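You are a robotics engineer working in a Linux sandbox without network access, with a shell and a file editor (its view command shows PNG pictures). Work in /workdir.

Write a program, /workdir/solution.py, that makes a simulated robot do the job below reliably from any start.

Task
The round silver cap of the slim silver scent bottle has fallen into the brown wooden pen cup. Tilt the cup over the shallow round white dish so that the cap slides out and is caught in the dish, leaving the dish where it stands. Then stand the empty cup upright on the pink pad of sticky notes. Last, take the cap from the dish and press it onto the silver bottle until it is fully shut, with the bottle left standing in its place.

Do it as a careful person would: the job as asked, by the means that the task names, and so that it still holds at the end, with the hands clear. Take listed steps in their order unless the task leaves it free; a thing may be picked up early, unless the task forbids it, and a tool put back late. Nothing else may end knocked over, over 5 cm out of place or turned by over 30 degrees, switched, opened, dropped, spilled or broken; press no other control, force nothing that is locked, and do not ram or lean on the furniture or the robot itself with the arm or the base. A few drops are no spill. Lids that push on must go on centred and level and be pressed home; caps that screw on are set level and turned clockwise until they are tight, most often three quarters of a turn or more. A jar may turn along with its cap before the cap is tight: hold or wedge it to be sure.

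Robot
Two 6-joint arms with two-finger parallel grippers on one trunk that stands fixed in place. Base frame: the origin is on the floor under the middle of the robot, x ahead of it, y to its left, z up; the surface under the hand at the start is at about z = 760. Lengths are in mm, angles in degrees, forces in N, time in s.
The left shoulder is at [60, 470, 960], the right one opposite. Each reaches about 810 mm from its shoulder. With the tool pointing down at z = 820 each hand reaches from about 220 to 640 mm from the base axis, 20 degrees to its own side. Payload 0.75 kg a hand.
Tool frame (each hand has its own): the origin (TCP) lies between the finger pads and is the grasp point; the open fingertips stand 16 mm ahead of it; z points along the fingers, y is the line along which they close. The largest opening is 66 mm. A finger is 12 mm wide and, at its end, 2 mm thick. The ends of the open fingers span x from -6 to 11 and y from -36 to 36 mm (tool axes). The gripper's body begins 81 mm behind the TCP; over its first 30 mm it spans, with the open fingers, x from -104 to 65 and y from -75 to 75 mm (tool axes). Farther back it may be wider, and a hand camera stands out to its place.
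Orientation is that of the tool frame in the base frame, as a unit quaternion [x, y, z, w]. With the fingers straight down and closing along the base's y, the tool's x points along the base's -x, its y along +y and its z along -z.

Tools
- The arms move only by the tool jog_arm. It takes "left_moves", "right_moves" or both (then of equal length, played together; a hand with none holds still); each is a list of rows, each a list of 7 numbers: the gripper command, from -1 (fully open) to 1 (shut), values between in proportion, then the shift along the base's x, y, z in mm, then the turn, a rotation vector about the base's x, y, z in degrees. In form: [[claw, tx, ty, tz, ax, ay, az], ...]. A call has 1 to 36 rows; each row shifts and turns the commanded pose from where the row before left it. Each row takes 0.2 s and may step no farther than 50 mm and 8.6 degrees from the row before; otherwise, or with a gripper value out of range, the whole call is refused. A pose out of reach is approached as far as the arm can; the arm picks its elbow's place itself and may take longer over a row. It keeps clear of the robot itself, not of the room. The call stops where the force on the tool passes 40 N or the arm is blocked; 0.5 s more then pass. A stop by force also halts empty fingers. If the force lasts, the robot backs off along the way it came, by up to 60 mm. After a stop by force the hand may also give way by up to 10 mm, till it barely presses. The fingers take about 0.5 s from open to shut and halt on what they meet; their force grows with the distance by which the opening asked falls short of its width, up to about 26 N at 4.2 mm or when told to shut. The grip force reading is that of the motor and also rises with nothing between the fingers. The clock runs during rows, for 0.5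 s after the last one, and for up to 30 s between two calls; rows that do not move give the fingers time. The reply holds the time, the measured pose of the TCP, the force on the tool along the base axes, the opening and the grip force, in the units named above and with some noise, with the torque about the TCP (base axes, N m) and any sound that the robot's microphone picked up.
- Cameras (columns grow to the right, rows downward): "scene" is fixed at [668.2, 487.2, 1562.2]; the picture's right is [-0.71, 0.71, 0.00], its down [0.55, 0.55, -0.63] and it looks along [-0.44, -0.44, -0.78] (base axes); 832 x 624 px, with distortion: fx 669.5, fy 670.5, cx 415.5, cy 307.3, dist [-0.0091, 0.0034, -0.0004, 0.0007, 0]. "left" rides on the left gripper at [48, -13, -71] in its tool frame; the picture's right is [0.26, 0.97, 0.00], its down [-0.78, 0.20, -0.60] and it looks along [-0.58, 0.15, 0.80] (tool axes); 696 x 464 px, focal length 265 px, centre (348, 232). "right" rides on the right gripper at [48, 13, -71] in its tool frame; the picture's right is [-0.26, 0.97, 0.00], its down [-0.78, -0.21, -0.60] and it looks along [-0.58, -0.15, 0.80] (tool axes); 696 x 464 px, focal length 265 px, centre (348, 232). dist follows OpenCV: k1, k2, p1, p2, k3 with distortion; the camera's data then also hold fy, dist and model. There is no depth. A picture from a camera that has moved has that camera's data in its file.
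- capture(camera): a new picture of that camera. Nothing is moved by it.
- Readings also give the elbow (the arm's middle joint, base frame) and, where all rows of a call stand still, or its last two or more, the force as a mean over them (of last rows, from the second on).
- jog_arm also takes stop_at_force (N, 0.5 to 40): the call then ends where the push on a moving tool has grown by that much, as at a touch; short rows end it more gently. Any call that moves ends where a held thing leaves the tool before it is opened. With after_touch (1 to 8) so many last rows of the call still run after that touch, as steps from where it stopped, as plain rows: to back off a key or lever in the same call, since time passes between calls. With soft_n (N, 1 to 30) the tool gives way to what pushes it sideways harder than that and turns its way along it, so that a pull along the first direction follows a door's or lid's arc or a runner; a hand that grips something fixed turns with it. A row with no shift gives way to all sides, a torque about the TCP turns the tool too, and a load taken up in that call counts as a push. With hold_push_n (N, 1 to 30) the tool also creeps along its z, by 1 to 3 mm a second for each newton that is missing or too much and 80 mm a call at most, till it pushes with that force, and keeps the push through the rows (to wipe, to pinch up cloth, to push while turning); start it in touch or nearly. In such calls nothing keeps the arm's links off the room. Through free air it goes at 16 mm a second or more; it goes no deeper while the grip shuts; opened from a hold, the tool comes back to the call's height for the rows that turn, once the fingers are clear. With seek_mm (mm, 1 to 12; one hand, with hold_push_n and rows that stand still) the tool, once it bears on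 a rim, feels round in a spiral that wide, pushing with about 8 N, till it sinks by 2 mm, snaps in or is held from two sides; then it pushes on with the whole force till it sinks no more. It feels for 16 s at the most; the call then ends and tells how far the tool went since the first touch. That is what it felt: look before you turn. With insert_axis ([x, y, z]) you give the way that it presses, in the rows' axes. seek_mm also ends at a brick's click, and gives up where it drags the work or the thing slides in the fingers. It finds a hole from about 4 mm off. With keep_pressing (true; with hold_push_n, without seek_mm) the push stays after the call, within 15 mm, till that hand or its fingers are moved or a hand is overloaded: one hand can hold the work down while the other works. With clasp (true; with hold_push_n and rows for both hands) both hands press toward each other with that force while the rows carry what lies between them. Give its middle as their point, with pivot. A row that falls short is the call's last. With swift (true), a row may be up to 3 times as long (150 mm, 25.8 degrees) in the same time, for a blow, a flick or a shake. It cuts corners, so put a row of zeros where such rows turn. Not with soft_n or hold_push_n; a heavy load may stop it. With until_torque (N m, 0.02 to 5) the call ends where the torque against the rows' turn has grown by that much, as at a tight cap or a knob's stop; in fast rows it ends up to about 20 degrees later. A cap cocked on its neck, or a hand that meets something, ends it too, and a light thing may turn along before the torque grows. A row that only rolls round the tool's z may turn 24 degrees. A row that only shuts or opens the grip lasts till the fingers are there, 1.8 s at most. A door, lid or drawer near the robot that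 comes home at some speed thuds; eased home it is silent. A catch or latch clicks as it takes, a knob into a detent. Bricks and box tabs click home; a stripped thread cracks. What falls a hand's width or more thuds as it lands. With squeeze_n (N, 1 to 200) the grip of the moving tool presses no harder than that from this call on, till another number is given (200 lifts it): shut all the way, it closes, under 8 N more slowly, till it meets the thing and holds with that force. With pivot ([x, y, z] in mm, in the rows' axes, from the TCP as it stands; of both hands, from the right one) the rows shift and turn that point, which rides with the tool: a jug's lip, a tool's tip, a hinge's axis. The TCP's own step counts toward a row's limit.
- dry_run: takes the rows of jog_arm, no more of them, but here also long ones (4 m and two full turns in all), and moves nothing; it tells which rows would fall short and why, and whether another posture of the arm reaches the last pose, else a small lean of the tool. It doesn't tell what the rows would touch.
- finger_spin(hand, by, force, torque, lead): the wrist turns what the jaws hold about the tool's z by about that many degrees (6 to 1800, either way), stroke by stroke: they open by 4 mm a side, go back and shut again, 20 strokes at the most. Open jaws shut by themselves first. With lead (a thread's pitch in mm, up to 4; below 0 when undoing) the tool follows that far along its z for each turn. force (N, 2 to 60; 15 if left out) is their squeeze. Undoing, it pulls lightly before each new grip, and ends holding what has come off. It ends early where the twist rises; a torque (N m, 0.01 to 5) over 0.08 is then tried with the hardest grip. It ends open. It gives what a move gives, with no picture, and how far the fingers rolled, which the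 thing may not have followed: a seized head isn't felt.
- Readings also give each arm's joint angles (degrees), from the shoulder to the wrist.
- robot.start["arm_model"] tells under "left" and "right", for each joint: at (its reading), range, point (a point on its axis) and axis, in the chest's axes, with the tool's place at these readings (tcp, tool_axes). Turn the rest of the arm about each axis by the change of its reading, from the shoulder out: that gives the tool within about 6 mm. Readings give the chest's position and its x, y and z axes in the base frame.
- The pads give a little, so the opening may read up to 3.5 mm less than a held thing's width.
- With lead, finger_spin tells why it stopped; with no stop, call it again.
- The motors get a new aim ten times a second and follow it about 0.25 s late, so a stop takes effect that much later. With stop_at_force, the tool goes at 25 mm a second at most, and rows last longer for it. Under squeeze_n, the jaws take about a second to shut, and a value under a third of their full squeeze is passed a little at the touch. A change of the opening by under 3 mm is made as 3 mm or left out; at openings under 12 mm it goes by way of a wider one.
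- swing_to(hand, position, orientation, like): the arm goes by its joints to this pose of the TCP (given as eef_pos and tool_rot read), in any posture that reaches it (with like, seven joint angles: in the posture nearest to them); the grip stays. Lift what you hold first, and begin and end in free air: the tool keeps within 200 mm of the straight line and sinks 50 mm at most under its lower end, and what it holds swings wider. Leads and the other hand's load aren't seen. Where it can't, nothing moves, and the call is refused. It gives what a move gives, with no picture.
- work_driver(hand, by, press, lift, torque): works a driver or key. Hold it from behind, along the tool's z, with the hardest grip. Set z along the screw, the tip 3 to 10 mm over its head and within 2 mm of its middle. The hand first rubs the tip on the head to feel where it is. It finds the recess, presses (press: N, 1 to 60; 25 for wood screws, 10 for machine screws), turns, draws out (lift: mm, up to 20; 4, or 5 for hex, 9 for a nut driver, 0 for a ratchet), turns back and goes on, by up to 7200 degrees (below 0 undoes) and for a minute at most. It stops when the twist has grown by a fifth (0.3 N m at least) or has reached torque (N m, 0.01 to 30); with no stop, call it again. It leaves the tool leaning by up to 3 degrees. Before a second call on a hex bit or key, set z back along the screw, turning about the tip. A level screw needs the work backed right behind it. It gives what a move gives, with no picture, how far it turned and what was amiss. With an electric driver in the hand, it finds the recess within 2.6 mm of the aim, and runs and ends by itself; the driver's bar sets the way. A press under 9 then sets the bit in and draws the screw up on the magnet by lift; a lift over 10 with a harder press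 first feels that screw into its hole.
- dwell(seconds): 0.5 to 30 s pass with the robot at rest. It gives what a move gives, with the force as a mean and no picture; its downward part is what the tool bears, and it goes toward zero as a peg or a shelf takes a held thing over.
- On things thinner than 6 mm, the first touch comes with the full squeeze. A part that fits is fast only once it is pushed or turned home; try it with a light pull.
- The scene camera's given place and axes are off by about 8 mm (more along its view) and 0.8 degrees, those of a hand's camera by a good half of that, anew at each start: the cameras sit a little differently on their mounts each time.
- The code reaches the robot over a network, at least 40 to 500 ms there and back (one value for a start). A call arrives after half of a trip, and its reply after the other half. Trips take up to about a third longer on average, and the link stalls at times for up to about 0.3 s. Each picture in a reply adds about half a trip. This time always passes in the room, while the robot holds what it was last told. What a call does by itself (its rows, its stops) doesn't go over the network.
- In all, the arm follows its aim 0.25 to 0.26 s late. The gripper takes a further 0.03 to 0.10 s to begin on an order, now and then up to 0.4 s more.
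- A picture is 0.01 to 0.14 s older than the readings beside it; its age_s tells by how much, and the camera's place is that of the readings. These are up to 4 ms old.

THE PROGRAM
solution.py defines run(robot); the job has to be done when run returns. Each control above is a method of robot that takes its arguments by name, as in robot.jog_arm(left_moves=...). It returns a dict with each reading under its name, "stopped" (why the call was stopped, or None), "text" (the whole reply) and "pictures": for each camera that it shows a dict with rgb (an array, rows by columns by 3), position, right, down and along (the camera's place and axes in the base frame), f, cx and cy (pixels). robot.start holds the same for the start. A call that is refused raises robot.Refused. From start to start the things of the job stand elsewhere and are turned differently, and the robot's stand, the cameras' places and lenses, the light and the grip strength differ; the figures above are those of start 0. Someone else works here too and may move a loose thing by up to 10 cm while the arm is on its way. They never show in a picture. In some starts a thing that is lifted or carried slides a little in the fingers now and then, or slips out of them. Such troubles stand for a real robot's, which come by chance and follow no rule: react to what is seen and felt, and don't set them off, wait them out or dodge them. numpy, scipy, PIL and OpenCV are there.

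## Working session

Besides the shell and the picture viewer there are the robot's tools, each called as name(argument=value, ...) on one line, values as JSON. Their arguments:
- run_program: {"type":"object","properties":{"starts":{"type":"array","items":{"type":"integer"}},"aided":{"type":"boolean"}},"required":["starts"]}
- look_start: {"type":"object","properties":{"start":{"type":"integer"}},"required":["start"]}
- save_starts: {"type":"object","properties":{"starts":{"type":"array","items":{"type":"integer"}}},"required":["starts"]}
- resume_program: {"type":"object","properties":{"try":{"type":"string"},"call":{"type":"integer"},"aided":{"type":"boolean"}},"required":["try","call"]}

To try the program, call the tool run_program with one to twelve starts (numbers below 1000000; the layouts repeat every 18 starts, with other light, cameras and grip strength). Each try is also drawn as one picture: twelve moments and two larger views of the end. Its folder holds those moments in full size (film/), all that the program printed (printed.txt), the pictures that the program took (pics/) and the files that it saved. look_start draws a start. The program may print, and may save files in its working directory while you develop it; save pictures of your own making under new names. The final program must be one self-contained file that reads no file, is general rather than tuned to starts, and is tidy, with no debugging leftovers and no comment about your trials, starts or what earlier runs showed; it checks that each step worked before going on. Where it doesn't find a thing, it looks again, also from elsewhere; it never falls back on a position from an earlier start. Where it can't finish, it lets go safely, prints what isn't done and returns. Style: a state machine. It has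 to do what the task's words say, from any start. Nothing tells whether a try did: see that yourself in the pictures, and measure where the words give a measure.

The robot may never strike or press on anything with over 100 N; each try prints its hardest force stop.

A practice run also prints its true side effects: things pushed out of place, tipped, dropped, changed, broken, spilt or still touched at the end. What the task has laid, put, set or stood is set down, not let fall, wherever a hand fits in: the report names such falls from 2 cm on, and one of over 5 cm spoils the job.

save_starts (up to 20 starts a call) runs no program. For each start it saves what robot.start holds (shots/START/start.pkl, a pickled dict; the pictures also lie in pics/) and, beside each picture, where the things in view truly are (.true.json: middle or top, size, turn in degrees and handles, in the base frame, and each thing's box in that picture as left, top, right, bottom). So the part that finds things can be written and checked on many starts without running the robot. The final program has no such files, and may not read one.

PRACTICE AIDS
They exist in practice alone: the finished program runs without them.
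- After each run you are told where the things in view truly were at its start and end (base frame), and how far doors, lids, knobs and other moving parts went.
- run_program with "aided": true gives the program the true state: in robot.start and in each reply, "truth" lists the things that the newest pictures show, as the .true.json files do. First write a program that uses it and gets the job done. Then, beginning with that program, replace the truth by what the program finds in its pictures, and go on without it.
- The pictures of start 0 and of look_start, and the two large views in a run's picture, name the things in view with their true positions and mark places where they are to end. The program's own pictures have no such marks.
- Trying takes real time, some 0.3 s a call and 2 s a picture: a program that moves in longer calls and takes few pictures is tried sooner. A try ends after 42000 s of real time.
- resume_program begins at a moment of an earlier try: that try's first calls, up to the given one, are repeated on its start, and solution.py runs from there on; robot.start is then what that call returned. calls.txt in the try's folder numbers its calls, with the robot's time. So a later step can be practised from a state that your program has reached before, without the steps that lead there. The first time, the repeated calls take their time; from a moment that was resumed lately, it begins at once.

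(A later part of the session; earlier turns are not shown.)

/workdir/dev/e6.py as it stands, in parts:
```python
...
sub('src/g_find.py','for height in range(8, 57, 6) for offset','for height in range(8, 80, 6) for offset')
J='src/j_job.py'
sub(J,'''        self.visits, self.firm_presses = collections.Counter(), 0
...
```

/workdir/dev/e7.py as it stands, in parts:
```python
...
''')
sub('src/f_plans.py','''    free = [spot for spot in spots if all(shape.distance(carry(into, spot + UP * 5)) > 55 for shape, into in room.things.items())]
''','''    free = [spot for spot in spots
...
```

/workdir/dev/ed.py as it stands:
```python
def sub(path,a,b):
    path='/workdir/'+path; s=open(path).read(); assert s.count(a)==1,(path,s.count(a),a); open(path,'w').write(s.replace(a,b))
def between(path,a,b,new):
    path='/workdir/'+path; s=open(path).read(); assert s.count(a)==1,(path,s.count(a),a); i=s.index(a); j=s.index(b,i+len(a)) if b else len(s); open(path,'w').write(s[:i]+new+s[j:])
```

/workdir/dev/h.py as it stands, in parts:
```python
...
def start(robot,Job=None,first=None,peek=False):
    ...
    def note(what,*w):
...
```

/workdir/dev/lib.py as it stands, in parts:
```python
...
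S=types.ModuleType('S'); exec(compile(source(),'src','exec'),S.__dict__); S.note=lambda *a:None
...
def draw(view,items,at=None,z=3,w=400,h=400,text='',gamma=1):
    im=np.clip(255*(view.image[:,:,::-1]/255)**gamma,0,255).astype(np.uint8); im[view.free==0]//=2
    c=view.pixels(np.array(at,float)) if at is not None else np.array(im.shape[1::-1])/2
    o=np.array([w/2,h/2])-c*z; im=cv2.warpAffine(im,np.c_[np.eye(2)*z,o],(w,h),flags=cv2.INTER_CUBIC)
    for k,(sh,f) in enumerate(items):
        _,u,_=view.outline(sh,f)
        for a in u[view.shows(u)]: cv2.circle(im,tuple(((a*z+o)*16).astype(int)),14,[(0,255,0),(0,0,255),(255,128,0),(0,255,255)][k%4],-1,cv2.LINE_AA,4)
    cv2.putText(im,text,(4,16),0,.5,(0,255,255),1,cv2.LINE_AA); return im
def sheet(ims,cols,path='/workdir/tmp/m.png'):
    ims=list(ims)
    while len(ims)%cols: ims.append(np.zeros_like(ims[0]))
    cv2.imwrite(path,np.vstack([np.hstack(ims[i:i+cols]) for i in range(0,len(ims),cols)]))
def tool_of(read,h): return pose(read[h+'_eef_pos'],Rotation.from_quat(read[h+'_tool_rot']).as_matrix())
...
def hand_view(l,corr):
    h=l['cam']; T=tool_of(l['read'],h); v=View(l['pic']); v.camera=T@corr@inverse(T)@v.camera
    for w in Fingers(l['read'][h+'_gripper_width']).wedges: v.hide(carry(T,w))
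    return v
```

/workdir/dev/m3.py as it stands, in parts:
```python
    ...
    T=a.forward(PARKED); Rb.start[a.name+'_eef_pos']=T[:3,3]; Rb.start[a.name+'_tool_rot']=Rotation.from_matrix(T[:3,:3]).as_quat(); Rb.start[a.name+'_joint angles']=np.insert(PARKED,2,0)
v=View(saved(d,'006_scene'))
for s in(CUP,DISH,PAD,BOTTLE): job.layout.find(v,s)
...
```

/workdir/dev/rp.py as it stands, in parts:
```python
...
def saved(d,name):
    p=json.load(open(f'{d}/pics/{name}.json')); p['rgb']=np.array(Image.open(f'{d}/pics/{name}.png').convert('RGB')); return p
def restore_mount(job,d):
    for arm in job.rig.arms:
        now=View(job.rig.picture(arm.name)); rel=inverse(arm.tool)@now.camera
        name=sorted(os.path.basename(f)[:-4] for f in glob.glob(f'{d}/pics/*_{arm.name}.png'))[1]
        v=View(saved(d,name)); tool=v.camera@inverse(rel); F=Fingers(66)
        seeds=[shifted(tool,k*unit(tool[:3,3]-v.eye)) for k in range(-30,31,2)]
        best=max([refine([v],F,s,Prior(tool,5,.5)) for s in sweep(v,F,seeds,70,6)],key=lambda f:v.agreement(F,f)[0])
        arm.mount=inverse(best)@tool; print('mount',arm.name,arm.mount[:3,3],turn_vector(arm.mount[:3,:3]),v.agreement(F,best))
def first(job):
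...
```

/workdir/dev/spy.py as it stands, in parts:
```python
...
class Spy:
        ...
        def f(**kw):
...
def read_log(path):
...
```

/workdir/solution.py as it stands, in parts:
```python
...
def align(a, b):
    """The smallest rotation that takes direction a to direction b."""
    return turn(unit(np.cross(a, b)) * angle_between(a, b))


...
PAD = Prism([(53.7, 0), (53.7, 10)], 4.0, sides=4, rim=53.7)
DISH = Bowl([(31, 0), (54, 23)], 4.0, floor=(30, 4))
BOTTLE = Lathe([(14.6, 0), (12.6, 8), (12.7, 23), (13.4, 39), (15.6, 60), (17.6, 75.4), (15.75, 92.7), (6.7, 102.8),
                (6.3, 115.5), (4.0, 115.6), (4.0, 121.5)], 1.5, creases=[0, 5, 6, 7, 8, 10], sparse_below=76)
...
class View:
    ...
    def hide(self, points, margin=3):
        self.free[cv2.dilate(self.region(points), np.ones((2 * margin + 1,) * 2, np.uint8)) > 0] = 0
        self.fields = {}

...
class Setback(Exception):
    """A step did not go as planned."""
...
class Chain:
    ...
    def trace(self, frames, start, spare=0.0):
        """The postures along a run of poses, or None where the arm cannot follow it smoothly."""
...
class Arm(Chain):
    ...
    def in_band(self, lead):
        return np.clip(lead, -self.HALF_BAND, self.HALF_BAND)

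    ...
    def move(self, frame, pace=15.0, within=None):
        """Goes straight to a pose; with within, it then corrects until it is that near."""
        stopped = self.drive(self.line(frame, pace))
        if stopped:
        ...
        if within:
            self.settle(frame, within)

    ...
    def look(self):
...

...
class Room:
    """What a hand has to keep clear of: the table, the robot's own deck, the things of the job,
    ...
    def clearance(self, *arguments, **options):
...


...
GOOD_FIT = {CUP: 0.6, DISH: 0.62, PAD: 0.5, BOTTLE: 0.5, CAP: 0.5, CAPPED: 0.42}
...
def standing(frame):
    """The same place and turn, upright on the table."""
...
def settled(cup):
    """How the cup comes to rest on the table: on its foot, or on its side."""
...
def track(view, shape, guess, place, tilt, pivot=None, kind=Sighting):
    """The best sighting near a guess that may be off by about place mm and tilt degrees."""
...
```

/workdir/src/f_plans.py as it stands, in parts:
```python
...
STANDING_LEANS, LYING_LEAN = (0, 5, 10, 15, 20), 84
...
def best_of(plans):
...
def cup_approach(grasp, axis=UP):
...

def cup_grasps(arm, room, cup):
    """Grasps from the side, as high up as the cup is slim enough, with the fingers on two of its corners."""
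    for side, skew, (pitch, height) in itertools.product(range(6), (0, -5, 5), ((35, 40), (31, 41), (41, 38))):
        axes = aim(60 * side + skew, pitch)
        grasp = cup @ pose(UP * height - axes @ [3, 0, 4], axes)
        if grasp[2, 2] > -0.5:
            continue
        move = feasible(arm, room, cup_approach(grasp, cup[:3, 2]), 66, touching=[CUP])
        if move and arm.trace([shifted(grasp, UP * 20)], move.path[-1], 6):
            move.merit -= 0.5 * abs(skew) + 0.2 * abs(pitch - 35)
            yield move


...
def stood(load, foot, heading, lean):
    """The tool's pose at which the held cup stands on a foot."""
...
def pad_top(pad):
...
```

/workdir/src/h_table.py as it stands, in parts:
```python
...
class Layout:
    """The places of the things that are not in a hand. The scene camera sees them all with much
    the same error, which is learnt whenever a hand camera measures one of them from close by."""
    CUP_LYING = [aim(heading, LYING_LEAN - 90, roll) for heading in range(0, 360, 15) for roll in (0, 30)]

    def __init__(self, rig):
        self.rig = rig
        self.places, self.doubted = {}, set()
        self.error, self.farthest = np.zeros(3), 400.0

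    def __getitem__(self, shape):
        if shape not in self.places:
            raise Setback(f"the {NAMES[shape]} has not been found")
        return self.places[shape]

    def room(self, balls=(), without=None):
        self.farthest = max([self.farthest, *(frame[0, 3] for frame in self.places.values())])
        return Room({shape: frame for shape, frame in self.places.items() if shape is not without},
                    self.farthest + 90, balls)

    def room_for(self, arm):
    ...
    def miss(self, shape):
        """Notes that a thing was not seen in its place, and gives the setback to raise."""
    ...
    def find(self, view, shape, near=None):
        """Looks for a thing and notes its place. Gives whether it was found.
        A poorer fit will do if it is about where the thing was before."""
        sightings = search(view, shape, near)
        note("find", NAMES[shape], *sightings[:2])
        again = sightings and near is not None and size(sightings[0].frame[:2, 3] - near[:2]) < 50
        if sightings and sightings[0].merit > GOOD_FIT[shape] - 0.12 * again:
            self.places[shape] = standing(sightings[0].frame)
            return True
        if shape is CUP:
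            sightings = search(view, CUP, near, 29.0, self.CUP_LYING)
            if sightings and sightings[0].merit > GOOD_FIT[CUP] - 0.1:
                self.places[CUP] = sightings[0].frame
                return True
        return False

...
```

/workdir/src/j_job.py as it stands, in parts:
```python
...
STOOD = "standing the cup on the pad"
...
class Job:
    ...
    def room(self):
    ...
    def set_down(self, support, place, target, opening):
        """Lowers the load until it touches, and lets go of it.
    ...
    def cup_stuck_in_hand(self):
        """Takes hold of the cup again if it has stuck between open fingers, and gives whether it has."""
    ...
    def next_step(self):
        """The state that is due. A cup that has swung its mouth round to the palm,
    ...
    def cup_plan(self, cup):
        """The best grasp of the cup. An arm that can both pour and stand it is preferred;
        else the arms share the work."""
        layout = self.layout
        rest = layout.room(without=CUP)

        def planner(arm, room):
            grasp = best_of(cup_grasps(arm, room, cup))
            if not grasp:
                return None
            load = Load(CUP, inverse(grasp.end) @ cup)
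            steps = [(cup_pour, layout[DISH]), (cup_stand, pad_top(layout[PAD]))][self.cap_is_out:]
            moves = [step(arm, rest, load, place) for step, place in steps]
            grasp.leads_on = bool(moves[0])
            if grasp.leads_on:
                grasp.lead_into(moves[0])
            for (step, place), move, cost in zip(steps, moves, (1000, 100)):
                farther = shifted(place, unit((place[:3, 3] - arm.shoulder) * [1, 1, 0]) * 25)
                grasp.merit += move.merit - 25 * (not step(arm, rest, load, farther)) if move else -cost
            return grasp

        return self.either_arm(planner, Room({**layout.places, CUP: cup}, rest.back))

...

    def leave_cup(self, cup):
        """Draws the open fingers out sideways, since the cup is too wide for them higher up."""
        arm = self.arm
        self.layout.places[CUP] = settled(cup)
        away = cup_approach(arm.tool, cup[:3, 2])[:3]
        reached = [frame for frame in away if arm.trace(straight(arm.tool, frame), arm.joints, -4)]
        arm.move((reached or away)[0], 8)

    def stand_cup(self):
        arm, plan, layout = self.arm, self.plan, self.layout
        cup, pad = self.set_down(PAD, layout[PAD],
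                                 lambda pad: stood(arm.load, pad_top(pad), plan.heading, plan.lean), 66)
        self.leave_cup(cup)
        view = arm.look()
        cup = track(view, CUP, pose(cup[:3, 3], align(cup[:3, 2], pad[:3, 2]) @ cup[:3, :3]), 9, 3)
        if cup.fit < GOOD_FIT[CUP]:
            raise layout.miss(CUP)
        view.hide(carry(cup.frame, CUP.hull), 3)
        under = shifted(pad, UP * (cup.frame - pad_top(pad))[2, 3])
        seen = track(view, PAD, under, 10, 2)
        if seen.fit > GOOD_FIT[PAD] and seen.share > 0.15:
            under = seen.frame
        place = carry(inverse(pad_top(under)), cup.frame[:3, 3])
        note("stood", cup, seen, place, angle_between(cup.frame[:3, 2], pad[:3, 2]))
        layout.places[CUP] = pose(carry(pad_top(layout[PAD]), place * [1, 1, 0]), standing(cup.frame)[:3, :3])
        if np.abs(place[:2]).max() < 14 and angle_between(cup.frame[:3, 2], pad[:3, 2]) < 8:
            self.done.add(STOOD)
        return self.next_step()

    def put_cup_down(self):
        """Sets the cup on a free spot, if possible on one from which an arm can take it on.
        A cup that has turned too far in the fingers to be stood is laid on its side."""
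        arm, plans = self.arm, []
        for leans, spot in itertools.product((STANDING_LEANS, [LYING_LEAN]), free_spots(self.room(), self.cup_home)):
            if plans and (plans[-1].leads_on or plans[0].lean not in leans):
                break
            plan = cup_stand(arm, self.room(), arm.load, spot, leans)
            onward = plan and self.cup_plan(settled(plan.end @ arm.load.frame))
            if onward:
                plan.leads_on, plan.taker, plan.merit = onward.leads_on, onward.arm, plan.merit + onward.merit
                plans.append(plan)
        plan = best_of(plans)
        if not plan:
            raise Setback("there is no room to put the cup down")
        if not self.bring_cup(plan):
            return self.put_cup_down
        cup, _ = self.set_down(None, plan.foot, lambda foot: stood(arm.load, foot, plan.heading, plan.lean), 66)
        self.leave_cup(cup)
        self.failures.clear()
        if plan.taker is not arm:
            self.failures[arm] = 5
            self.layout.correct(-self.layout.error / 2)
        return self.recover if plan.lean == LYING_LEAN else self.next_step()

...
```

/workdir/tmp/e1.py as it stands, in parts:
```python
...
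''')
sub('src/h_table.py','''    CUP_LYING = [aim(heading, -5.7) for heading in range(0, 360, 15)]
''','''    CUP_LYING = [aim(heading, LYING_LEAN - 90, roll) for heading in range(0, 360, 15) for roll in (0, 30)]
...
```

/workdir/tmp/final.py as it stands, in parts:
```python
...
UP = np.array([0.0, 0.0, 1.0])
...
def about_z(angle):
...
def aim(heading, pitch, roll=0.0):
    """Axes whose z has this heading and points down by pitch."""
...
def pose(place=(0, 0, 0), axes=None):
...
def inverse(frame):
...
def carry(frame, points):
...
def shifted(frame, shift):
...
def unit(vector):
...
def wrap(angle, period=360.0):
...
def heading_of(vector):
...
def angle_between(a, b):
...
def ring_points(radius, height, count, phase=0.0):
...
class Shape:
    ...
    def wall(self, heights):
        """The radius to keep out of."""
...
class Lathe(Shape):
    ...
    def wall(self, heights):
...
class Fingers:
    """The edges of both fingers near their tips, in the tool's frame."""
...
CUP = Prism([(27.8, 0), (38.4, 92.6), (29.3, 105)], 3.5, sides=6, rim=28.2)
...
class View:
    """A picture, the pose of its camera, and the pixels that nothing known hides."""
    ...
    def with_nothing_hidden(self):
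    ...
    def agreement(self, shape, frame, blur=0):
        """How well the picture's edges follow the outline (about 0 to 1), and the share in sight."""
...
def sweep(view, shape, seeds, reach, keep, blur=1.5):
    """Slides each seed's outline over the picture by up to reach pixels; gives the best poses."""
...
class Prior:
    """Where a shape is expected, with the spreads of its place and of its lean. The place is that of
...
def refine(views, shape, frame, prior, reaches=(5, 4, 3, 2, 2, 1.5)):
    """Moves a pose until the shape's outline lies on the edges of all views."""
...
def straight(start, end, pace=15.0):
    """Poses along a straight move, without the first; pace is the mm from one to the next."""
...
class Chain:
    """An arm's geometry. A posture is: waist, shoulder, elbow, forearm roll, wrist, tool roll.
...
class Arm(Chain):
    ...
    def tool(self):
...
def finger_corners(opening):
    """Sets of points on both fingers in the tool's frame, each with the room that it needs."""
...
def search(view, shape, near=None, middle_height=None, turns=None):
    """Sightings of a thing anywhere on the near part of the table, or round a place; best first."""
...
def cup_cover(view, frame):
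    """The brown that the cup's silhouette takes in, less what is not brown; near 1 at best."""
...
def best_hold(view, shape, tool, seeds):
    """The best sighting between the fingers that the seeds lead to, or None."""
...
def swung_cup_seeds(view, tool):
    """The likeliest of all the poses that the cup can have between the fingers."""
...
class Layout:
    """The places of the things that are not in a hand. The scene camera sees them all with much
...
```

```bash
cd /workdir/dev; cat m1.py | head -30; cat > p1.py <<'EOF'
from lib import *
arm=Chain('left')
def gap(points):
    h=points[...,2]; n=ring_points(1,0,6,-np.pi/6)[0]
    side=(points@n.T).max(-1)-CUP.wall(h)*math.cos(np.pi/6)
    return np.maximum(side,np.maximum(-h,h-CUP.height))
fingers=np.vstack([p for p,_ in finger_corners(66)])
def ways(tool):
    axis=UP; inward=unit(np.cross(tool[:3,1],axis))
    W={'std':[(92,20)],'level':[(50,0),(92,20)],'d10':[(0,-10),(50,-10),(92,20)],'d20':[(0,-20),(50,-20),(92,20)],'up':[(0,90)],'f10':[(-10,0),(-10,90)],'f20':[(-20,0),(-20,90)],'b20':[(20,0),(20,90)]}
    return {k:[shifted(tool,axis*r-inward*b) for b,r in w] for k,w in W.items()}
for spin in(0,30):
 for pitch in(20,35,50,65,80,100):
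  for h in(40,50,62,72):
   for off in(-12,0,8,17):
    axes=aim(spin,pitch); tool=pose(about_z(spin)@[off,0,h]-axes@[3,0,4],axes)
    g0=gap(carry(tool,fingers)).min(); b0=gap(carry(tool,arm.body)).min()
    if g0<-1.5 or b0<-3: continue
    out=[]
    for k,w in ways(tool).items():
        fr=[f for a,b in zip([tool,*w],w) for f in straight(a,b,2)]
        out.append(f"{k} {min(gap(carry(f,fingers)).min() for f in fr):.1f}/{min(gap(carry(f,arm.body)).min() for f in fr):.0f}")
    print(spin,pitch,h,off,f'{g0:.1f}/{b0:.0f} |',*out)
EOF
python3 p1.py | head -120
```

```text
from lib import *
from rp import saved
st,_=shot(0)
REL={h:inverse(tool_of(st,h))@View(st['pictures'][h]).camera for h in('left','right')}
def calib_view(d,h):
    name=sorted(os.path.basename(f)[:-4] for f in glob.glob(f'{d}/pics/*_{h}.png'))[1]
    v=View(saved(d,name)); return v,v.camera@inverse(REL[h])
def old(v,tool,F):
    seeds=[shifted(tool,k*unit(tool[:3,3]-v.eye)) for k in range(-9,10,3)]
    return sorted([refine([v],F,s,Prior(tool,5,.5)) for s in sweep(v,F,seeds,35,3)],key=lambda f:-v.agreement(F,f)[0])
if __name__=='__main__':
    ims=[]
    for h in('left','right'):
        v,tool=calib_view('/workdir/runs/055_start403',h); F=Fingers(66.1); fits=old(v,tool,F)
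        for f in fits: print(h,v.agreement(F,f),(inverse(f)@tool)[:3,3])
        ims.append(draw(v,[(F,fits[0]),(F,tool)],z=1.4,w=980,h=650,gamma=.7))
    sheet(ims,2)
0 20 40 -12 1.1/42 | std 0.6/44 level 0.7/44 d10 1.2/39 d20 1.2/39 up -3.9/43 f10 -4.3/32 f20 -3.9/22 b20 0.7/44
0 20 40 0 -0.6/30 | std 0.1/32 level 0.2/32 d10 -0.4/27 d20 -0.4/27 up -4.5/31 f10 -2.9/20 f20 -2.0/10 b20 -1.2/32
0 20 40 8 -0.4/22 | std -1.1/24 level -1.0/24 d10 -0.2/19 d20 -0.2/19 up -3.9/23 f10 -3.0/12 f20 -0.6/2 b20 -3.9/24
0 20 40 17 1.7/13 | std -1.0/15 level -0.9/15 d10 0.1/10 d20 1.1/10 up -3.5/14 f10 -1.1/3 f20 0.5/-7 b20 -3.8/15
0 20 50 -12 0.1/44 | std -0.4/47 level -0.3/46 d10 0.3/42 d20 0.3/39 up -3.9/46 f10 -4.3/34 f20 -3.9/24 b20 -0.3/46
0 20 50 8 -1.4/24 | std -2.1/27 level -2.0/26 d10 -1.2/22 d20 -1.2/19 up -3.9/26 f10 -3.0/14 f20 -0.8/4 b20 -3.9/26
0 20 50 17 0.7/15 | std -2.0/18 level -1.9/17 d10 -0.9/13 d20 0.1/10 up -3.5/17 f10 -1.1/5 f20 0.2/-5 b20 -3.8/17
0 20 62 -12 -1.1/46 | std -1.5/48 level -1.5/48 d10 -0.9/46 d20 -0.9/43 up -3.9/46 f10 -4.3/36 f20 -3.9/26 b20 -1.5/48
0 20 62 17 -0.5/17 | std -3.2/19 level -3.1/19 d10 -2.1/17 d20 -1.1/14 up -3.5/17 f10 -1.1/10 f20 -0.6/0 b20 -3.8/19
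0 20 72 17 -1.0/23 | std -4.2/25 level -4.1/25 d10 -3.1/17 d20 -2.1/17 up -3.5/23 f10 -1.1/13 f20 -0.7/5 b20 -4.1/25
0 35 40 -12 1.4/29 | std 1.0/31 level 1.1/31 d10 1.6/27 d20 1.6/22 up -4.0/29 f10 -3.9/19 f20 -4.4/9 b20 1.1/31
0 35 40 0 -0.5/17 | std -0.4/19 level -0.3/19 d10 -0.3/15 d20 -0.3/10 up -4.2/17 f10 -3.6/7 f20 -2.5/2 b20 -1.3/19
0 35 40 8 0.1/9 | std -1.1/11 level -1.1/11 d10 -0.1/7 d20 0.3/2 up -4.4/9 f10 -3.5/4 f20 -0.8/-6 b20 -4.0/11
0 35 40 17 1.4/5 | std -1.6/7 level -1.0/6 d10 0.0/-2 d20 1.0/-7 up -4.0/7 f10 -1.3/-5 f20 -0.1/-10 b20 -4.4/6
0 35 50 -12 0.4/29 | std 0.0/31 level 0.1/31 d10 0.6/29 d20 0.6/27 up -4.0/29 f10 -3.9/19 f20 -4.4/16 b20 0.1/31
0 35 50 0 -1.4/17 | std -1.4/19 level -1.3/19 d10 -1.2/17 d20 -1.2/15 up -4.2/18 f10 -3.6/16 f20 -2.5/6 b20 -1.3/19
0 35 50 8 -0.9/16 | std -2.1/17 level -2.1/16 d10 -1.1/9 d20 -0.7/7 up -4.4/18 f10 -3.5/8 f20 -0.8/1 b20 -4.0/16
0 35 50 17 0.4/9 | std -2.6/11 level -1.9/11 d10 -1.0/5 d20 0.0/-2 up -4.0/9 f10 -1.3/2 f20 -0.4/-8 b20 -4.4/11
0 35 62 -12 -0.8/29 | std -1.2/31 level -1.1/31 d10 -0.6/29 d20 -0.6/29 up -3.9/30 f10 -3.9/28 f20 -4.6/18 b20 -1.1/31
0 35 62 17 -0.8/16 | std -3.8/16 level -3.1/16 d10 -2.1/9 d20 -1.2/7 up -3.9/18 f10 -1.2/8 f20 -0.4/1 b20 -4.4/16
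0 50 40 -12 1.2/15 | std 1.8/15 level 1.9/15 d10 1.4/9 d20 1.4/6 up -4.5/17 f10 -4.1/11 f20 -4.0/5 b20 1.9/15
0 50 40 0 -0.6/9 | std -1.0/11 level -0.9/11 d10 -0.4/5 d20 -0.4/-5 up -3.2/9 f10 -4.1/5 f20 -2.4/-2 b20 -0.9/11
0 50 40 8 0.5/5 | std -1.4/6 level -0.9/5 d10 0.1/-2 d20 0.7/-7 up -4.0/7 f10 -3.4/0 f20 -0.1/-5 b20 -4.5/5
0 50 40 17 1.0/1 | std -1.3/3 level -1.2/3 d10 -0.2/-5 d20 0.8/-15 up -3.9/2 f10 -0.6/-5 f20 1.0/-12 b20 -4.6/3
0 50 50 -12 0.2/21 | std 0.8/23 level 0.9/23 d10 0.4/15 d20 0.4/9 up -4.5/21 f10 -4.1/15 f20 -4.0/13 b20 0.9/23
0 50 50 8 0.4/13 | std -2.3/15 level -1.8/15 d10 -0.9/5 d20 0.1/-2 up -4.0/13 f10 -3.4/5 f20 -0.5/2 b20 -4.5/15
0 50 50 17 0.0/5 | std -2.3/6 level -2.2/6 d10 -1.2/1 d20 -0.2/-5 up -3.9/7 f10 -0.6/3 f20 0.6/-5 b20 -4.6/6
0 50 62 -12 -1.0/27 | std -0.4/28 level -0.3/27 d10 -0.8/21 d20 -0.8/17 up -4.5/29 f10 -4.1/23 f20 -4.0/17 b20 -0.3/27
0 50 62 8 -0.8/17 | std -3.5/18 level -3.0/17 d10 -2.0/13 d20 -1.1/7 up -4.0/19 f10 -3.4/15 f20 -1.7/7 b20 -4.5/17
0 50 62 17 -1.2/16 | std -3.5/18 level -3.4/17 d10 -2.4/7 d20 -1.4/2 up -3.9/16 f10 -0.6/7 f20 -0.6/6 b20 -4.6/17
0 65 40 -12 1.0/12 | std 1.9/12 level 2.0/12 d10 1.2/2 d20 1.2/-3 up -3.8/14 f10 -3.6/6 f20 -3.9/5 b20 2.0/12
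0 65 40 0 1.4/5 | std -1.2/6 level -1.0/6 d10 -0.0/1 d20 0.2/-8 up -4.5/7 f10 -4.4/5 f20 -2.7/-1 b20 -1.0/6
0 65 40 8 1.3/5 | std -1.2/6 level -1.0/5 d10 -0.0/-5 d20 1.0/-12 up -3.9/7 f10 -2.8/-1 f20 -0.2/-1 b20 -3.8/5
0 65 40 17 1.3/0 | std -1.6/2 level -0.7/2 d10 0.1/-6 d20 1.1/-15 up -3.3/1 f10 -0.7/-1 f20 0.7/-8 b20 -3.1/2
0 65 50 -12 -0.0/16 | std 0.9/18 level 1.0/18 d10 0.2/12 d20 0.2/2 up -3.8/17 f10 -3.6/15 f20 -3.9/10 b20 1.0/18
0 65 50 0 0.9/15 | std -2.2/16 level -2.0/15 d10 -1.0/5 d20 -0.0/1 up -4.5/17 f10 -4.4/9 f20 -2.7/9 b20 -2.0/15
0 65 50 8 0.3/10 | std -2.2/12 level -2.0/12 d10 -1.0/5 d20 -0.0/-5 up -3.9/11 f10 -2.8/9 f20 -1.0/4 b20 -3.8/12
0 65 50 17 0.3/9 | std -2.6/9 level -1.7/9 d10 -0.7/0 d20 0.1/-6 up -3.3/11 f10 -0.7/5 f20 -0.3/-1 b20 -3.1/9
0 65 62 -12 -1.2/27 | std -0.3/28 level -0.2/27 d10 -1.0/17 d20 -1.0/14 up -3.8/29 f10 -3.6/21 f20 -3.9/21 b20 -0.2/27
0 65 62 0 -0.3/21 | std -3.4/21 level -3.2/21 d10 -2.2/17 d20 -1.2/7 up -4.5/23 f10 -4.4/21 f20 -2.7/14 b20 -3.2/21
0 65 62 8 -0.9/21 | std -3.4/21 level -3.2/21 d10 -2.2/11 d20 -1.2/7 up -3.9/23 f10 -2.8/14 f20 -2.2/12 b20 -3.8/21
0 65 62 17 -0.9/15 | std -3.8/17 level -2.9/17 d10 -1.9/11 d20 -0.9/1 up -3.3/16 f10 -1.5/13 f20 -1.5/6 b20 -3.1/17
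0 65 72 0 -1.3/31 | std -4.4/31 level -4.2/31 d10 -3.2/21 d20 -2.2/17 up -4.5/32 f10 -4.4/24 f20 -3.2/20 b20 -4.2/31
0 80 40 -12 -0.8/10 | std -0.0/11 level 0.1/10 d10 -0.6/0 d20 -0.6/-9 up -4.6/12 f10 -1.9/8 f20 -4.1/7 b20 0.1/10
0 80 40 0 3.5/8 | std -0.9/8 level -0.8/8 d10 0.2/-1 d20 1.2/-10 up -2.9/10 f10 -4.2/5 f20 -0.9/5 b20 -0.8/8
0 80 40 8 0.9/7 | std -0.9/8 level -0.8/8 d10 0.2/-2 d20 1.1/-12 up -4.1/7 f10 -1.7/5 f20 -0.4/-1 b20 -4.6/8
0 80 40 17 1.2/5 | std -1.4/5 level -0.4/5 d10 0.6/-5 d20 1.4/-12 up -2.2/7 f10 0.7/-1 f20 0.1/-2 b20 -2.0/5
0 80 50 0 2.5/15 | std -1.9/17 level -1.8/17 d10 -0.8/8 d20 0.2/-1 up -2.9/17 f10 -4.2/15 f20 -1.4/9 b20 -1.8/17
0 80 50 8 -0.1/15 | std -1.9/15 level -1.8/15 d10 -0.8/7 d20 0.1/-2 up -4.1/17 f10 -1.7/9 f20 -1.4/9 b20 -4.6/15
0 80 50 17 0.2/9 | std -2.4/10 level -1.4/11 d10 -0.4/5 d20 0.4/-5 up -2.2/11 f10 0.1/9 f20 0.1/7 b20 -2.0/11
0 80 62 0 1.3/26 | std -3.1/27 level -3.0/27 d10 -2.0/17 d20 -1.0/10 up -2.9/26 f10 -4.2/21 f20 -2.6/19 b20 -3.0/27
0 80 62 8 -1.3/21 | std -3.1/22 level -3.0/21 d10 -2.0/17 d20 -1.1/7 up -4.1/23 f10 -2.6/19 f20 -2.6/19 b20 -4.6/21
0 80 62 17 -1.0/20 | std -3.6/22 level -2.6/21 d10 -1.6/11 d20 -0.8/7 up -2.2/21 f10 -0.6/19 f20 -0.6/17 b20 -2.2/21
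0 80 72 0 0.3/31 | std -4.1/32 level -4.0/31 d10 -3.0/26 d20 -2.0/17 up -2.9/33 f10 -4.2/29 f20 -3.6/28 b20 -4.0/31
0 100 40 -12 0.4/7 | std -0.4/5 level -0.4/4 d10 0.6/-6 d20 0.6/-16 up -4.6/9 f10 -3.6/7 f20 -4.5/7 b20 -0.4/4
0 100 40 0 3.1/7 | std -0.4/7 level -0.4/4 d10 0.6/-6 d20 1.3/-16 up -2.6/9 f10 -3.5/8 f20 -0.8/8 b20 -3.1/4
0 100 40 8 -0.8/9 | std -0.5/8 level -0.4/4 d10 -0.6/-6 d20 -0.6/-16 up -4.5/11 f10 0.2/9 f20 0.2/9 b20 -4.6/7
0 100 40 17 3.7/9 | std -0.9/10 level -0.4/4 d10 0.6/-6 d20 1.6/-16 up -0.0/11 f10 4.7/10 f20 4.7/10 b20 -4.1/7
0 100 50 -12 -0.6/14 | std -1.3/14 level -1.3/14 d10 -0.4/4 d20 -0.4/-6 up -4.6/16 f10 -3.6/14 f20 -4.5/14 b20 -1.3/14
0 100 50 0 2.2/17 | std -1.3/16 level -1.3/14 d10 -0.4/4 d20 0.6/-6 up -2.6/19 f10 -3.5/17 f20 -1.8/17 b20 -3.1/14
0 100 50 17 2.7/19 | std -1.8/18 level -1.3/14 d10 -0.4/4 d20 0.6/-6 up -0.0/21 f10 3.7/19 f20 3.7/19 b20 -4.1/17
0 100 62 0 1.0/26 | std -2.5/26 level -2.5/26 d10 -1.5/16 d20 -0.6/6 up -2.7/28 f10 -3.5/26 f20 -2.9/26 b20 -3.2/26
0 100 62 17 1.6/29 | std -3.0/28 level -2.5/26 d10 -1.5/16 d20 -0.6/6 up 0.0/31 f10 2.6/29 f20 2.6/29 b20 -4.2/26
0 100 72 0 -0.0/36 | std -3.5/36 level -3.5/36 d10 -2.5/26 d20 -1.5/16 up -2.7/38 f10 -3.9/36 f20 -3.9/36 b20 -3.5/36
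0 100 72 17 0.6/38 | std -4.0/36 level -3.5/36 d10 -2.5/26 d20 -1.5/16 up -0.0/38 f10 1.6/39 f20 1.6/39 b20 -4.2/36
30 20 40 -12 3.2/37 | std 3.6/39 level 3.8/39 d10 3.4/34 d20 3.4/34 up -0.2/38 f10 -0.3/29 f20 -0.3/20 b20 -0.1/39
30 20 40 0 3.2/27 | std 3.0/29 level 3.2/28 d10 3.4/23 d20 3.4/23 up -0.3/28 f10 -0.3/18 f20 -0.3/9 b20 -0.2/29
30 20 40 8 3.2/20 | std 2.8/22 level 3.2/22 d10 3.4/17 d20 3.4/17 up -0.3/21 f10 -0.3/11 f20 -0.3/3 b20 -0.2/22
30 20 40 17 3.2/12 | std 2.6/14 level 3.2/14 d10 3.4/9 d20 3.4/9 up -0.3/13 f10 -0.3/3 f20 1.4/-5 b20 -0.3/14
30 20 50 -12 2.2/39 | std 2.6/41 level 2.8/41 d10 2.4/37 d20 2.4/34 up -0.2/40 f10 -0.3/30 f20 -0.3/22 b20 -0.1/41
30 20 50 0 2.2/28 | std 2.0/30 level 2.2/30 d10 2.4/27 d20 2.4/23 up -0.3/30 f10 -0.3/20 f20 -0.3/11 b20 -0.2/30
30 20 50 8 2.2/22 | std 1.8/23 level 2.2/23 d10 2.4/20 d20 2.4/17 up -0.3/23 f10 -0.3/13 f20 -0.3/4 b20 -0.2/23
30 20 50 17 2.2/14 | std 1.6/16 level 2.2/15 d10 2.4/12 d20 2.4/9 up -0.3/15 f10 -0.3/5 f20 1.4/-4 b20 -0.3/15
30 20 62 -12 1.0/42 | std 1.5/43 level 1.6/43 d10 1.2/40 d20 1.2/38 up -0.2/42 f10 -0.3/33 f20 -0.3/24 b20 -0.1/43
30 20 62 0 1.0/31 | std 0.8/33 level 1.0/33 d10 1.2/30 d20 1.2/28 up -0.3/31 f10 -0.3/23 f20 -0.3/15 b20 -0.2/33
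30 20 62 8 1.0/24 | std 0.6/26 level 1.0/26 d10 1.2/23 d20 1.2/21 up -0.3/24 f10 -0.3/16 f20 -0.3/8 b20 -0.2/26
30 20 62 17 1.0/17 | std 0.4/18 level 1.0/18 d10 1.2/15 d20 1.2/13 up -0.3/17 f10 -0.3/9 f20 1.0/1 b20 -0.3/18
30 20 72 -12 0.1/42 | std 0.5/43 level 0.6/43 d10 0.3/42 d20 0.3/40 up -0.2/42 f10 -0.3/33 f20 -0.3/25 b20 -0.1/43
30 20 72 0 0.1/31 | std -0.2/33 level 0.1/33 d10 0.3/31 d20 0.3/30 up -0.3/31 f10 -0.3/25 f20 -0.3/19 b20 -0.2/33
30 20 72 8 0.1/25 | std -0.2/26 level 0.1/26 d10 0.3/24 d20 0.3/23 up -0.3/27 f10 -0.3/20 f20 -0.3/12 b20 -0.2/26
30 20 72 17 0.1/21 | std -0.2/23 level 0.1/23 d10 0.3/17 d20 0.3/15 up -0.3/21 f10 -0.3/12 f20 0.1/5 b20 -0.3/23
30 35 40 -12 3.1/27 | std 3.0/29 level 3.1/29 d10 3.3/24 d20 3.3/19 up -0.2/27 f10 -0.3/18 f20 -0.3/10 b20 -0.2/29
30 35 40 0 3.1/17 | std 2.8/18 level 3.1/18 d10 3.3/14 d20 3.3/9 up -0.3/17 f10 -0.3/8 f20 -0.3/3 b20 -0.2/18
30 35 40 8 3.1/10 | std 2.6/11 level 3.1/11 d10 3.3/7 d20 3.3/2 up -0.3/10 f10 -0.3/5 f20 -0.3/-4 b20 -0.2/11
30 35 40 17 3.1/6 | std 2.4/7 level 3.1/6 d10 3.3/-0 d20 3.3/-6 up -0.3/7 f10 -0.3/-3 f20 1.4/-8 b20 -0.3/6
30 35 50 -12 2.1/27 | std 2.1/29 level 2.1/29 d10 2.3/27 d20 2.3/24 up -0.2/27 f10 -0.3/18 f20 -0.3/16 b20 -0.2/29
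30 35 50 0 2.1/17 | std 1.8/18 level 2.1/18 d10 2.3/17 d20 2.3/14 up -0.3/18 f10 -0.3/16 f20 -0.3/7 b20 -0.2/18
30 35 50 8 2.1/16 | std 1.6/17 level 2.1/16 d10 2.3/10 d20 2.3/7 up -0.3/17 f10 -0.3/9 f20 -0.3/2 b20 -0.2/16
30 35 50 17 2.1/9 | std 1.4/11 level 2.1/11 d10 2.3/6 d20 2.3/-0 up -0.3/9 f10 -0.3/3 f20 1.4/-6 b20 -0.3/11
30 35 62 -12 0.9/28 | std 0.9/29 level 0.9/29 d10 1.1/27 d20 1.1/27 up -0.2/30 f10 -0.2/26 f20 -0.2/17 b20 -0.1/29
30 35 62 0 0.9/24 | std 0.6/26 level 0.9/26 d10 1.1/18 d20 1.1/17 up -0.2/24 f10 -0.2/16 f20 -0.2/15 b20 -0.2/26
30 35 62 8 0.9/17 | std 0.4/19 level 0.9/19 d10 1.1/17 d20 1.1/10 up -0.2/18 f10 -0.2/16 f20 -0.2/8 b20 -0.2/19
30 35 62 17 0.9/16 | std 0.2/16 level 0.9/16 d10 1.1/9 d20 1.1/7 up -0.2/17 f10 -0.2/9 f20 0.9/1 b20 -0.2/16
30 35 72 -12 -0.0/35 | std -0.1/36 level -0.0/36 d10 0.1/28 d20 0.1/27 up -0.2/35 f10 -0.2/26 f20 -0.2/25 b20 -0.2/36
30 35 72 0 -0.0/26 | std -0.3/26 level -0.0/26 d10 0.1/24 d20 0.1/18 up -0.2/28 f10 -0.2/23 f20 -0.2/15 b20 -0.2/26
30 35 72 8 -0.0/25 | std -0.3/26 level -0.0/26 d10 0.1/17 d20 0.1/17 up -0.2/25 f10 -0.2/16 f20 -0.2/13 b20 -0.2/26
30 35 72 17 -0.0/17 | std -0.3/19 level -0.0/19 d10 0.1/16 d20 0.1/9 up -0.2/17 f10 -0.2/13 f20 -0.0/7 b20 -0.2/19
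30 50 40 -12 3.1/15 | std 2.9/15 level 3.1/15 d10 3.3/10 d20 3.3/6 up -0.3/17 f10 -0.3/11 f20 -0.3/5 b20 0.3/15
30 50 40 0 3.1/10 | std 2.7/11 level 3.1/11 d10 3.3/5 d20 3.3/-4 up -0.3/10 f10 -0.2/5 f20 -0.2/-1 b20 -0.3/11
30 50 40 8 3.1/5 | std 2.5/6 level 3.1/5 d10 3.3/-1 d20 3.3/-5 up -0.3/7 f10 -0.2/1 f20 -0.2/-5 b20 -0.3/5
30 50 40 17 4.0/2 | std 2.3/4 level 3.1/4 d10 4.1/-5 d20 4.2/-13 up -0.2/3 f10 -0.2/-5 f20 1.4/-10 b20 -0.3/4
30 50 50 -12 2.2/20 | std 1.9/22 level 2.2/22 d10 2.4/15 d20 2.4/10 up -0.3/20 f10 -0.3/15 f20 -0.3/13 b20 0.3/22
30 50 50 0 2.2/15 | std 1.7/16 level 2.2/15 d10 2.4/10 d20 2.4/5 up -0.3/17 f10 -0.2/11 f20 -0.2/5 b20 -0.3/15
30 50 50 8 2.2/13 | std 1.5/15 level 2.2/15 d10 2.4/5 d20 2.4/-1 up -0.3/13 f10 -0.2/5 f20 -0.2/3 b20 -0.3/15
30 50 50 17 3.0/5 | std 1.3/7 level 2.2/7 d10 3.1/2 d20 3.2/-5 up -0.2/7 f10 -0.2/4 f20 1.4/-5 b20 -0.3/7
30 50 62 -12 1.0/27 | std 0.8/28 level 1.0/27 d10 1.2/20 d20 1.2/17 up -0.3/29 f10 -0.3/22 f20 -0.3/17 b20 0.3/27
30 50 62 0 1.0/20 | std 0.5/21 level 1.0/21 d10 1.2/17 d20 1.2/10 up -0.3/20 f10 -0.2/17 f20 -0.2/13 b20 -0.3/22
30 50 62 8 1.0/17 | std 0.3/18 level 1.0/17 d10 1.2/13 d20 1.2/7 up -0.3/19 f10 -0.2/14 f20 -0.2/7 b20 -0.3/17
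30 50 62 17 1.8/15 | std 0.1/17 level 1.0/17 d10 2.0/7 d20 2.0/3 up -0.2/15 f10 -0.2/7 f20 1.4/3 b20 -0.3/17
30 50 72 -12 -0.0/30 | std -0.2/32 level -0.0/32 d10 0.2/27 d20 0.2/20 up -0.3/30 f10 -0.3/27 f20 -0.3/23 b20 -0.0/32
30 50 72 0 -0.0/27 | std -0.2/28 level -0.0/27 d10 0.2/20 d20 0.2/17 up -0.3/29 f10 -0.2/21 f20 -0.2/17 b20 -0.3/27
30 50 72 8 -0.0/23 | std -0.2/25 level -0.0/25 d10 0.2/17 d20 0.2/13 up -0.3/23 f10 -0.2/17 f20 -0.2/16 b20 -0.3/25
30 50 72 17 0.9/17 | std -0.2/18 level -0.0/17 d10 1.0/15 d20 1.1/7 up -0.2/19 f10 -0.2/17 f20 1.4/8 b20 -0.3/17
30 65 40 -12 3.3/12 | std 3.0/12 level 3.3/12 d10 3.5/3 d20 3.5/-2 up -0.2/14 f10 -0.3/7 f20 -0.3/5 b20 1.9/12
30 65 40 0 3.3/5 | std 2.7/7 level 3.3/7 d10 3.5/2 d20 3.5/-8 up -0.3/7 f10 -0.3/5 f20 -0.3/-1 b20 -0.2/7
30 65 40 8 3.3/5 | std 2.5/6 level 3.3/5 d10 3.5/-5 d20 3.5/-10 up -0.3/7 f10 -0.3/1 f20 -0.3/-1 b20 -0.2/5
30 65 40 17 4.3/1 | std 2.4/3 level 3.3/3 d10 4.3/-5 d20 4.5/-15 up -0.3/2 f10 -0.3/-1 f20 1.5/-8 b20 -0.3/3
30 65 50 -12 2.3/15 | std 2.0/17 level 2.3/17 d10 2.5/12 d20 2.5/3 up -0.2/17 f10 -0.3/15 f20 -0.3/10 b20 1.9/17
30 65 50 0 2.3/15 | std 1.7/16 level 2.3/15 d10 2.5/5 d20 2.5/2 up -0.3/17 f10 -0.3/9 f20 -0.3/9 b20 -0.2/15
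30 65 50 8 2.3/10 | std 1.6/12 level 2.3/12 d10 2.5/5 d20 2.5/-5 up -0.3/11 f10 -0.3/9 f20 -0.3/5 b20 -0.2/12Exception ignored on flushing sys.stdout:
BrokenPipeError: [Errno 32] Broken pipe
```

```bash
cd /workdir/dev; cat > p2.py <<'EOF'
from m1 import *
import h as H
d='/workdir/runs/068_start504'
v=View(saved(d,'066_scene'))
LEAN=[aim(heading,11-90,roll) for heading in range(0,360,45) for roll in (0,20,40)]
ims=[]
for name,mh,turns in(('up',None,None),('lean',57.,LEAN),('lie',29.,S.Layout.CUP_LYING)):
    t=time.time(); s=search(v,CUP,None,mh,turns); print(name,time.time()-t,*map(H.fmt,s[:2]))
    ims.append(draw(v,[(CUP,s[0].frame)],at=(444,292,819),z=4,text=name))
sheet(ims,3)
EOF
python3 p2.py
cat > p3.py <<'EOF'
from lib import *
import h as H
for d in sorted(glob.glob('/workdir/runs/067_start*')):
    L=read_log(d+'/log.pks'); k=[i for i,l in enumerate(L) if l['tag']=='stand_cup']
    for i in (k[-1],):
        l=L[i]; h=l['cam']; first=[x for x in L if x['cam']==h and x['tag']=='begin'][0]
        v=View(first['pic']); tool=tool_of(first['read'],h); F=Fingers(66.1)
        seeds=[shifted(tool,k*unit(tool[:3,3]-v.eye)) for k in range(-24,25,4)]
        best=max([refine([v],F,s,Prior(tool,5,.5)) for s in sweep(v,F,seeds,70,3)],key=lambda f:v.agreement(F,f)[0]); M=inverse(best)@tool
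        v=hand_view(l,M).with_nothing_hidden(); tool=tool_of(l['read'],h); t=time.time()
        s=best_hold(v,CUP,tool,swung_cup_seeds(v,tool)); print(d[-3:],s and (round(s.fit,2),round(cup_cover(v,s.frame),2),s.sure),round(time.time()-t,1),end=' ')
        l=L[i-1]; v=hand_view(l,M).with_nothing_hidden(); tool=tool_of(l['read'],h); s=best_hold(v,CUP,tool,swung_cup_seeds(v,tool)); Q=inverse(s.frame)@tool
        print('hold',carry(Q,[3,0,4]).round(),round(90-angle_between(Q[:3,2],-UP)),round(wrap(heading_of(Q[:3,1])-90,60)),l['read'][h+'_gripper_width'])
EOF
python3 p3.py
```

```text
up 0.9021420478820801 <0.40/1.00 [454.3 285.7 758.6] h-128 t1> <0.31/1.00 [462.2 280.5 758.7] h-110 t0>
lean 4.392998933792114 <0.86/1.00 [460.1 299.8 770.5] h-84 t17> <0.63/1.00 [468.9 292.1 765.2] h-127 t11>
lie 8.981957912445068 <0.77/1.00 [475.7 294.5 777.8] h150 t87> <0.63/1.00 [472.1 287.8 780.9] h138 t86>
412 (0.38, 0.44, False) 1.0 hold [ 2.  0. 40.] 35 0 56.3
413 (0.79, 0.61, True) 1.0 hold [-0.  0. 37.] 35 0 55.8
414 (0.77, 0.35, False) 0.9 hold [ 0.  0. 41.] 36 1 56.4
415 (0.57, 0.48, False) 0.9 hold [20.  0. 45.] 15 -1 55.4
416 (0.53, 0.45, False) 0.9 hold [ 1.  0. 39.] 36 0 56.4
417 (0.48, 0.34, False) 0.9 hold [ 1. -0. 39.] 34 0 56.3
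418 (0.7, 0.55, False) 0.9 hold [ 0.  0. 28.] 44 -1 54.1
419 (0.39, 0.62, False) 0.9 hold [-1.  0. 40.] 31 0 56.8
420 (0.49, 0.53, False) 0.9 hold [-1. -0. 24.] 43 -1 52.8
421 (0.1, 0.54, False) 0.9 hold [-0.  0. 40.] 36 0 56.5
422 (0.58, 0.59, False) 0.9 hold [ 0.  0. 34.] 32 0 55.2
423 (0.76, 0.41, False) 0.9 hold [ 0.  1. 40.] 35 0 56.7
```

View /workdir/tmp/m.png

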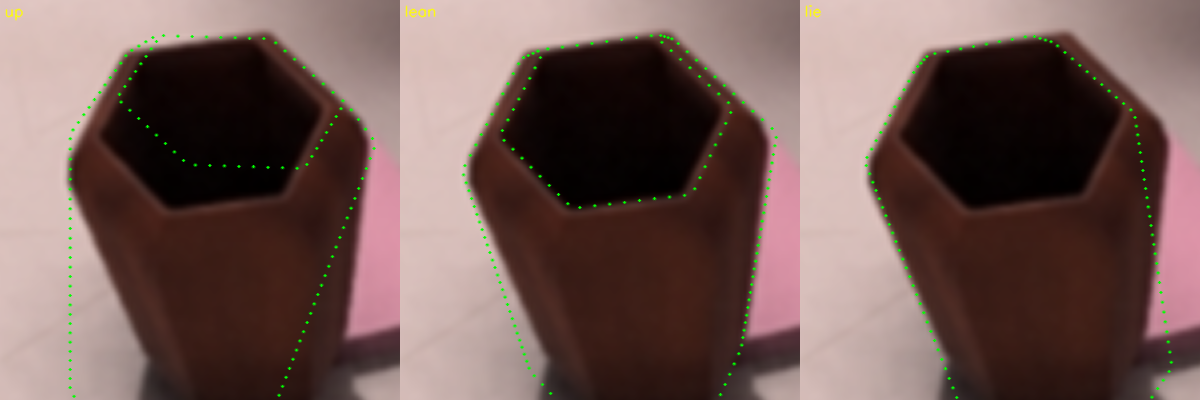

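```bash
cd /workdir/dev; python3 - <<'EOF'
from ed import *
sub('src/h_table.py','''    CUP_LYING = [aim(heading, LYING_LEAN - 90, roll) for heading in range(0, 360, 15) for roll in (0, 30)]
''','''    CUP_LYING = [aim(heading, LYING_LEAN - 90, roll) for heading in range(0, 360, 15) for roll in (0, 30)]
    CUP_LEANING = [aim(heading, 12 - 90, roll) for heading in range(0, 360, 45) for roll in (0, 20, 40)]
''')
sub('src/h_table.py','''            sightings = search(view, CUP, near, 29.0, self.CUP_LYING)
            if sightings and sightings[0].merit > GOOD_FIT[CUP] - 0.1:
                self.places[CUP] = sightings[0].frame
                return True
''','''            upset = best_of(search(view, CUP, near, 29.0, self.CUP_LYING)
                            + search(view, CUP, near, 57.0, self.CUP_LEANING))
            if upset and upset.merit > GOOD_FIT[CUP] - 0.1:
                self.places[CUP] = upset.frame
                return True
''')
sub('src/f_plans.py','''def cup_grasps(arm, room, cup):
''','''def cup_parting(arm, room, cup):
    """The poses by which open fingers leave the cup. It is too wide for them higher up, so they
    go out sideways, and if they have slid up on it they first go down as far as there is room."""
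    axis = cup[:3, 2]
    for drop in np.arange(carry(inverse(cup) @ arm.tool, [3, 0, 4])[2] - 38, 7, -2):
        frames = cup_approach(shifted(arm.tool, -axis * drop), axis)[::-1]
        path = arm.trace(frames, arm.joints)
        if path and room.clearance(arm, path, touching=[CUP]) > -5:
            return frames
    away = cup_approach(arm.tool, axis)[:3]
    return [next((frame for frame in away if arm.trace(straight(arm.tool, frame), arm.joints, -4)), away[0])]


def cup_grasps(arm, room, cup):
''')
between('src/j_job.py','''    def leave_cup(self, cup):
''','''    def put_cup_down(self):
''','''    def leave_cup(self, cup):
        self.layout.places[CUP] = settled(cup)
        for frame in cup_parting(self.arm, self.layout.room(but={CUP: cup}), cup):
            self.arm.move(frame, 8)

    def left_standing(self, view, cup, support):
        """The pose of the cup where it was let go. If it has come along with the fingers, they take hold of it."""
        seen = track(view, CUP, pose(cup[:3, 3], align(cup[:3, 2], support[:3, 2]) @ cup[:3, :3]), 9, 3)
        note("cup", seen)
        if seen.fit > GOOD_FIT[CUP]:
            return seen.frame
        raise Setback("the cup has stuck between the fingers") if self.cup_stuck_in_hand() else self.layout.miss(CUP)

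    def stand_cup(self):
        arm, plan, layout = self.arm, self.plan, self.layout
        cup, pad = self.set_down(PAD, layout[PAD],
                                 lambda pad: stood(arm.load, pad_top(pad), plan.heading, plan.lean), 66)
        self.leave_cup(cup)
        view = arm.look()
        cup = self.left_standing(view, cup, pad)
        view.hide(carry(cup, CUP.hull), 3)
        under = shifted(pad, UP * (cup - pad_top(pad))[2, 3])
        seen = track(view, PAD, under, 10, 2)
        if seen.fit > GOOD_FIT[PAD] and seen.share > 0.15:
            under = seen.frame
        place = carry(inverse(pad_top(under)), cup[:3, 3])
        note("stood", seen, place, angle_between(cup[:3, 2], pad[:3, 2]))
        layout.places[CUP] = pose(carry(pad_top(layout[PAD]), place * [1, 1, 0]), standing(cup)[:3, :3])
        if np.abs(place[:2]).max() < 14 and angle_between(cup[:3, 2], pad[:3, 2]) < 8:
            self.done.add(STOOD)
        return self.next_step()

''')
sub('src/j_job.py','''        self.leave_cup(cup)
        self.failures.clear()
''','''        self.leave_cup(cup)
        if plan.lean != LYING_LEAN:
            self.layout.places[CUP] = standing(self.left_standing(arm.look(), cup, plan.foot))
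        self.failures.clear()
''')
sub('src/h_table.py','''    def room(self, balls=(), without=None):
        self.farthest = max([self.farthest, *(frame[0, 3] for frame in self.places.values())])
        return Room({shape: frame for shape, frame in self.places.items() if shape is not without},
                    self.farthest + 90, balls)
''','''    def room(self, balls=(), but=None):
        """The room as it is, but for the things that are given another pose, or None for gone."""
        self.farthest = max([self.farthest, *(frame[0, 3] for frame in self.places.values())])
        things = {shape: frame for shape, frame in (self.places | (but or {})).items() if frame is not None}
        return Room(things, self.farthest + 90, balls)
''')
sub('src/j_job.py','rest = layout.room(without=CUP)','rest = layout.room(but={CUP: None})')
sub('src/j_job.py','Room({**layout.places, CUP: cup}, rest.back)','layout.room(but={CUP: cup})')
EOF
grep -n "without" ../src/*.py; python3 build.py /workdir/tmp/new.py
cat > rq.py <<'EOF'
"""Resume 068_start504 after the cup was let go (development only)."""
import sys; sys.path.insert(0,'/workdir/dev')
from lib import *
import h,rp
SOURCE='/workdir/runs/068_start504'
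def common(job):
    rp.restore_mount(job,SOURCE)
    v=View(rp.saved(SOURCE,'006_scene'))
    for s in(CUP,DISH,PAD,BOTTLE): job.layout.find(v,s)
    job.first_views=[v,View(rp.saved(SOURCE,'007_left')),View(rp.saved(SOURCE,'008_right'))]
    job.cup_home=job.layout[CUP][:3,3]
    for a in job.rig.arms: a.claw=-1.0
    return job.rig.arms[0]
def first(job):
    arm=job.arm=common(job); arm.lead=arm.in_band(np.array([0,5,5,0,0,0.]))
    view=arm.look().with_nothing_hidden(); cup=best_hold(view,CUP,arm.tool,swung_cup_seeds(view,arm.tool)).frame
    print('hold',carry(inverse(cup)@arm.tool,[3,0,4]),[f[:3,3] for f in S.cup_parting(arm,job.layout.room(but={CUP:cup}),cup)],arm.tool[:3,3])
    job.leave_cup(cup)
    job.layout.places[CUP]=standing(job.left_standing(arm.look(),cup,pose()))
    return job.next_step()
def run(robot):
    mode=open('/workdir/tmp/mode.txt').read().strip()
    if mode=='old': S.cup_parting=lambda arm,room,cup:[cup_approach(arm.tool,cup[:3,2])[0]]
    h.start(robot,first=(lambda job:(common(job),job.survey)[1]) if mode=='late' else first)
EOF
echo new > ../tmp/mode.txt; printf "import sys; sys.path.insert(0,'/workdir/dev')\nfrom rq import run\n" > ../solution.py
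```

```text
../src/d_arm.py:13:    """Poses along a straight move, without the first; pace is the mm from one to the next."""
../src/d_arm.py:21:    """Postures along an even move of all joints, without the first."""
2368 lines
```

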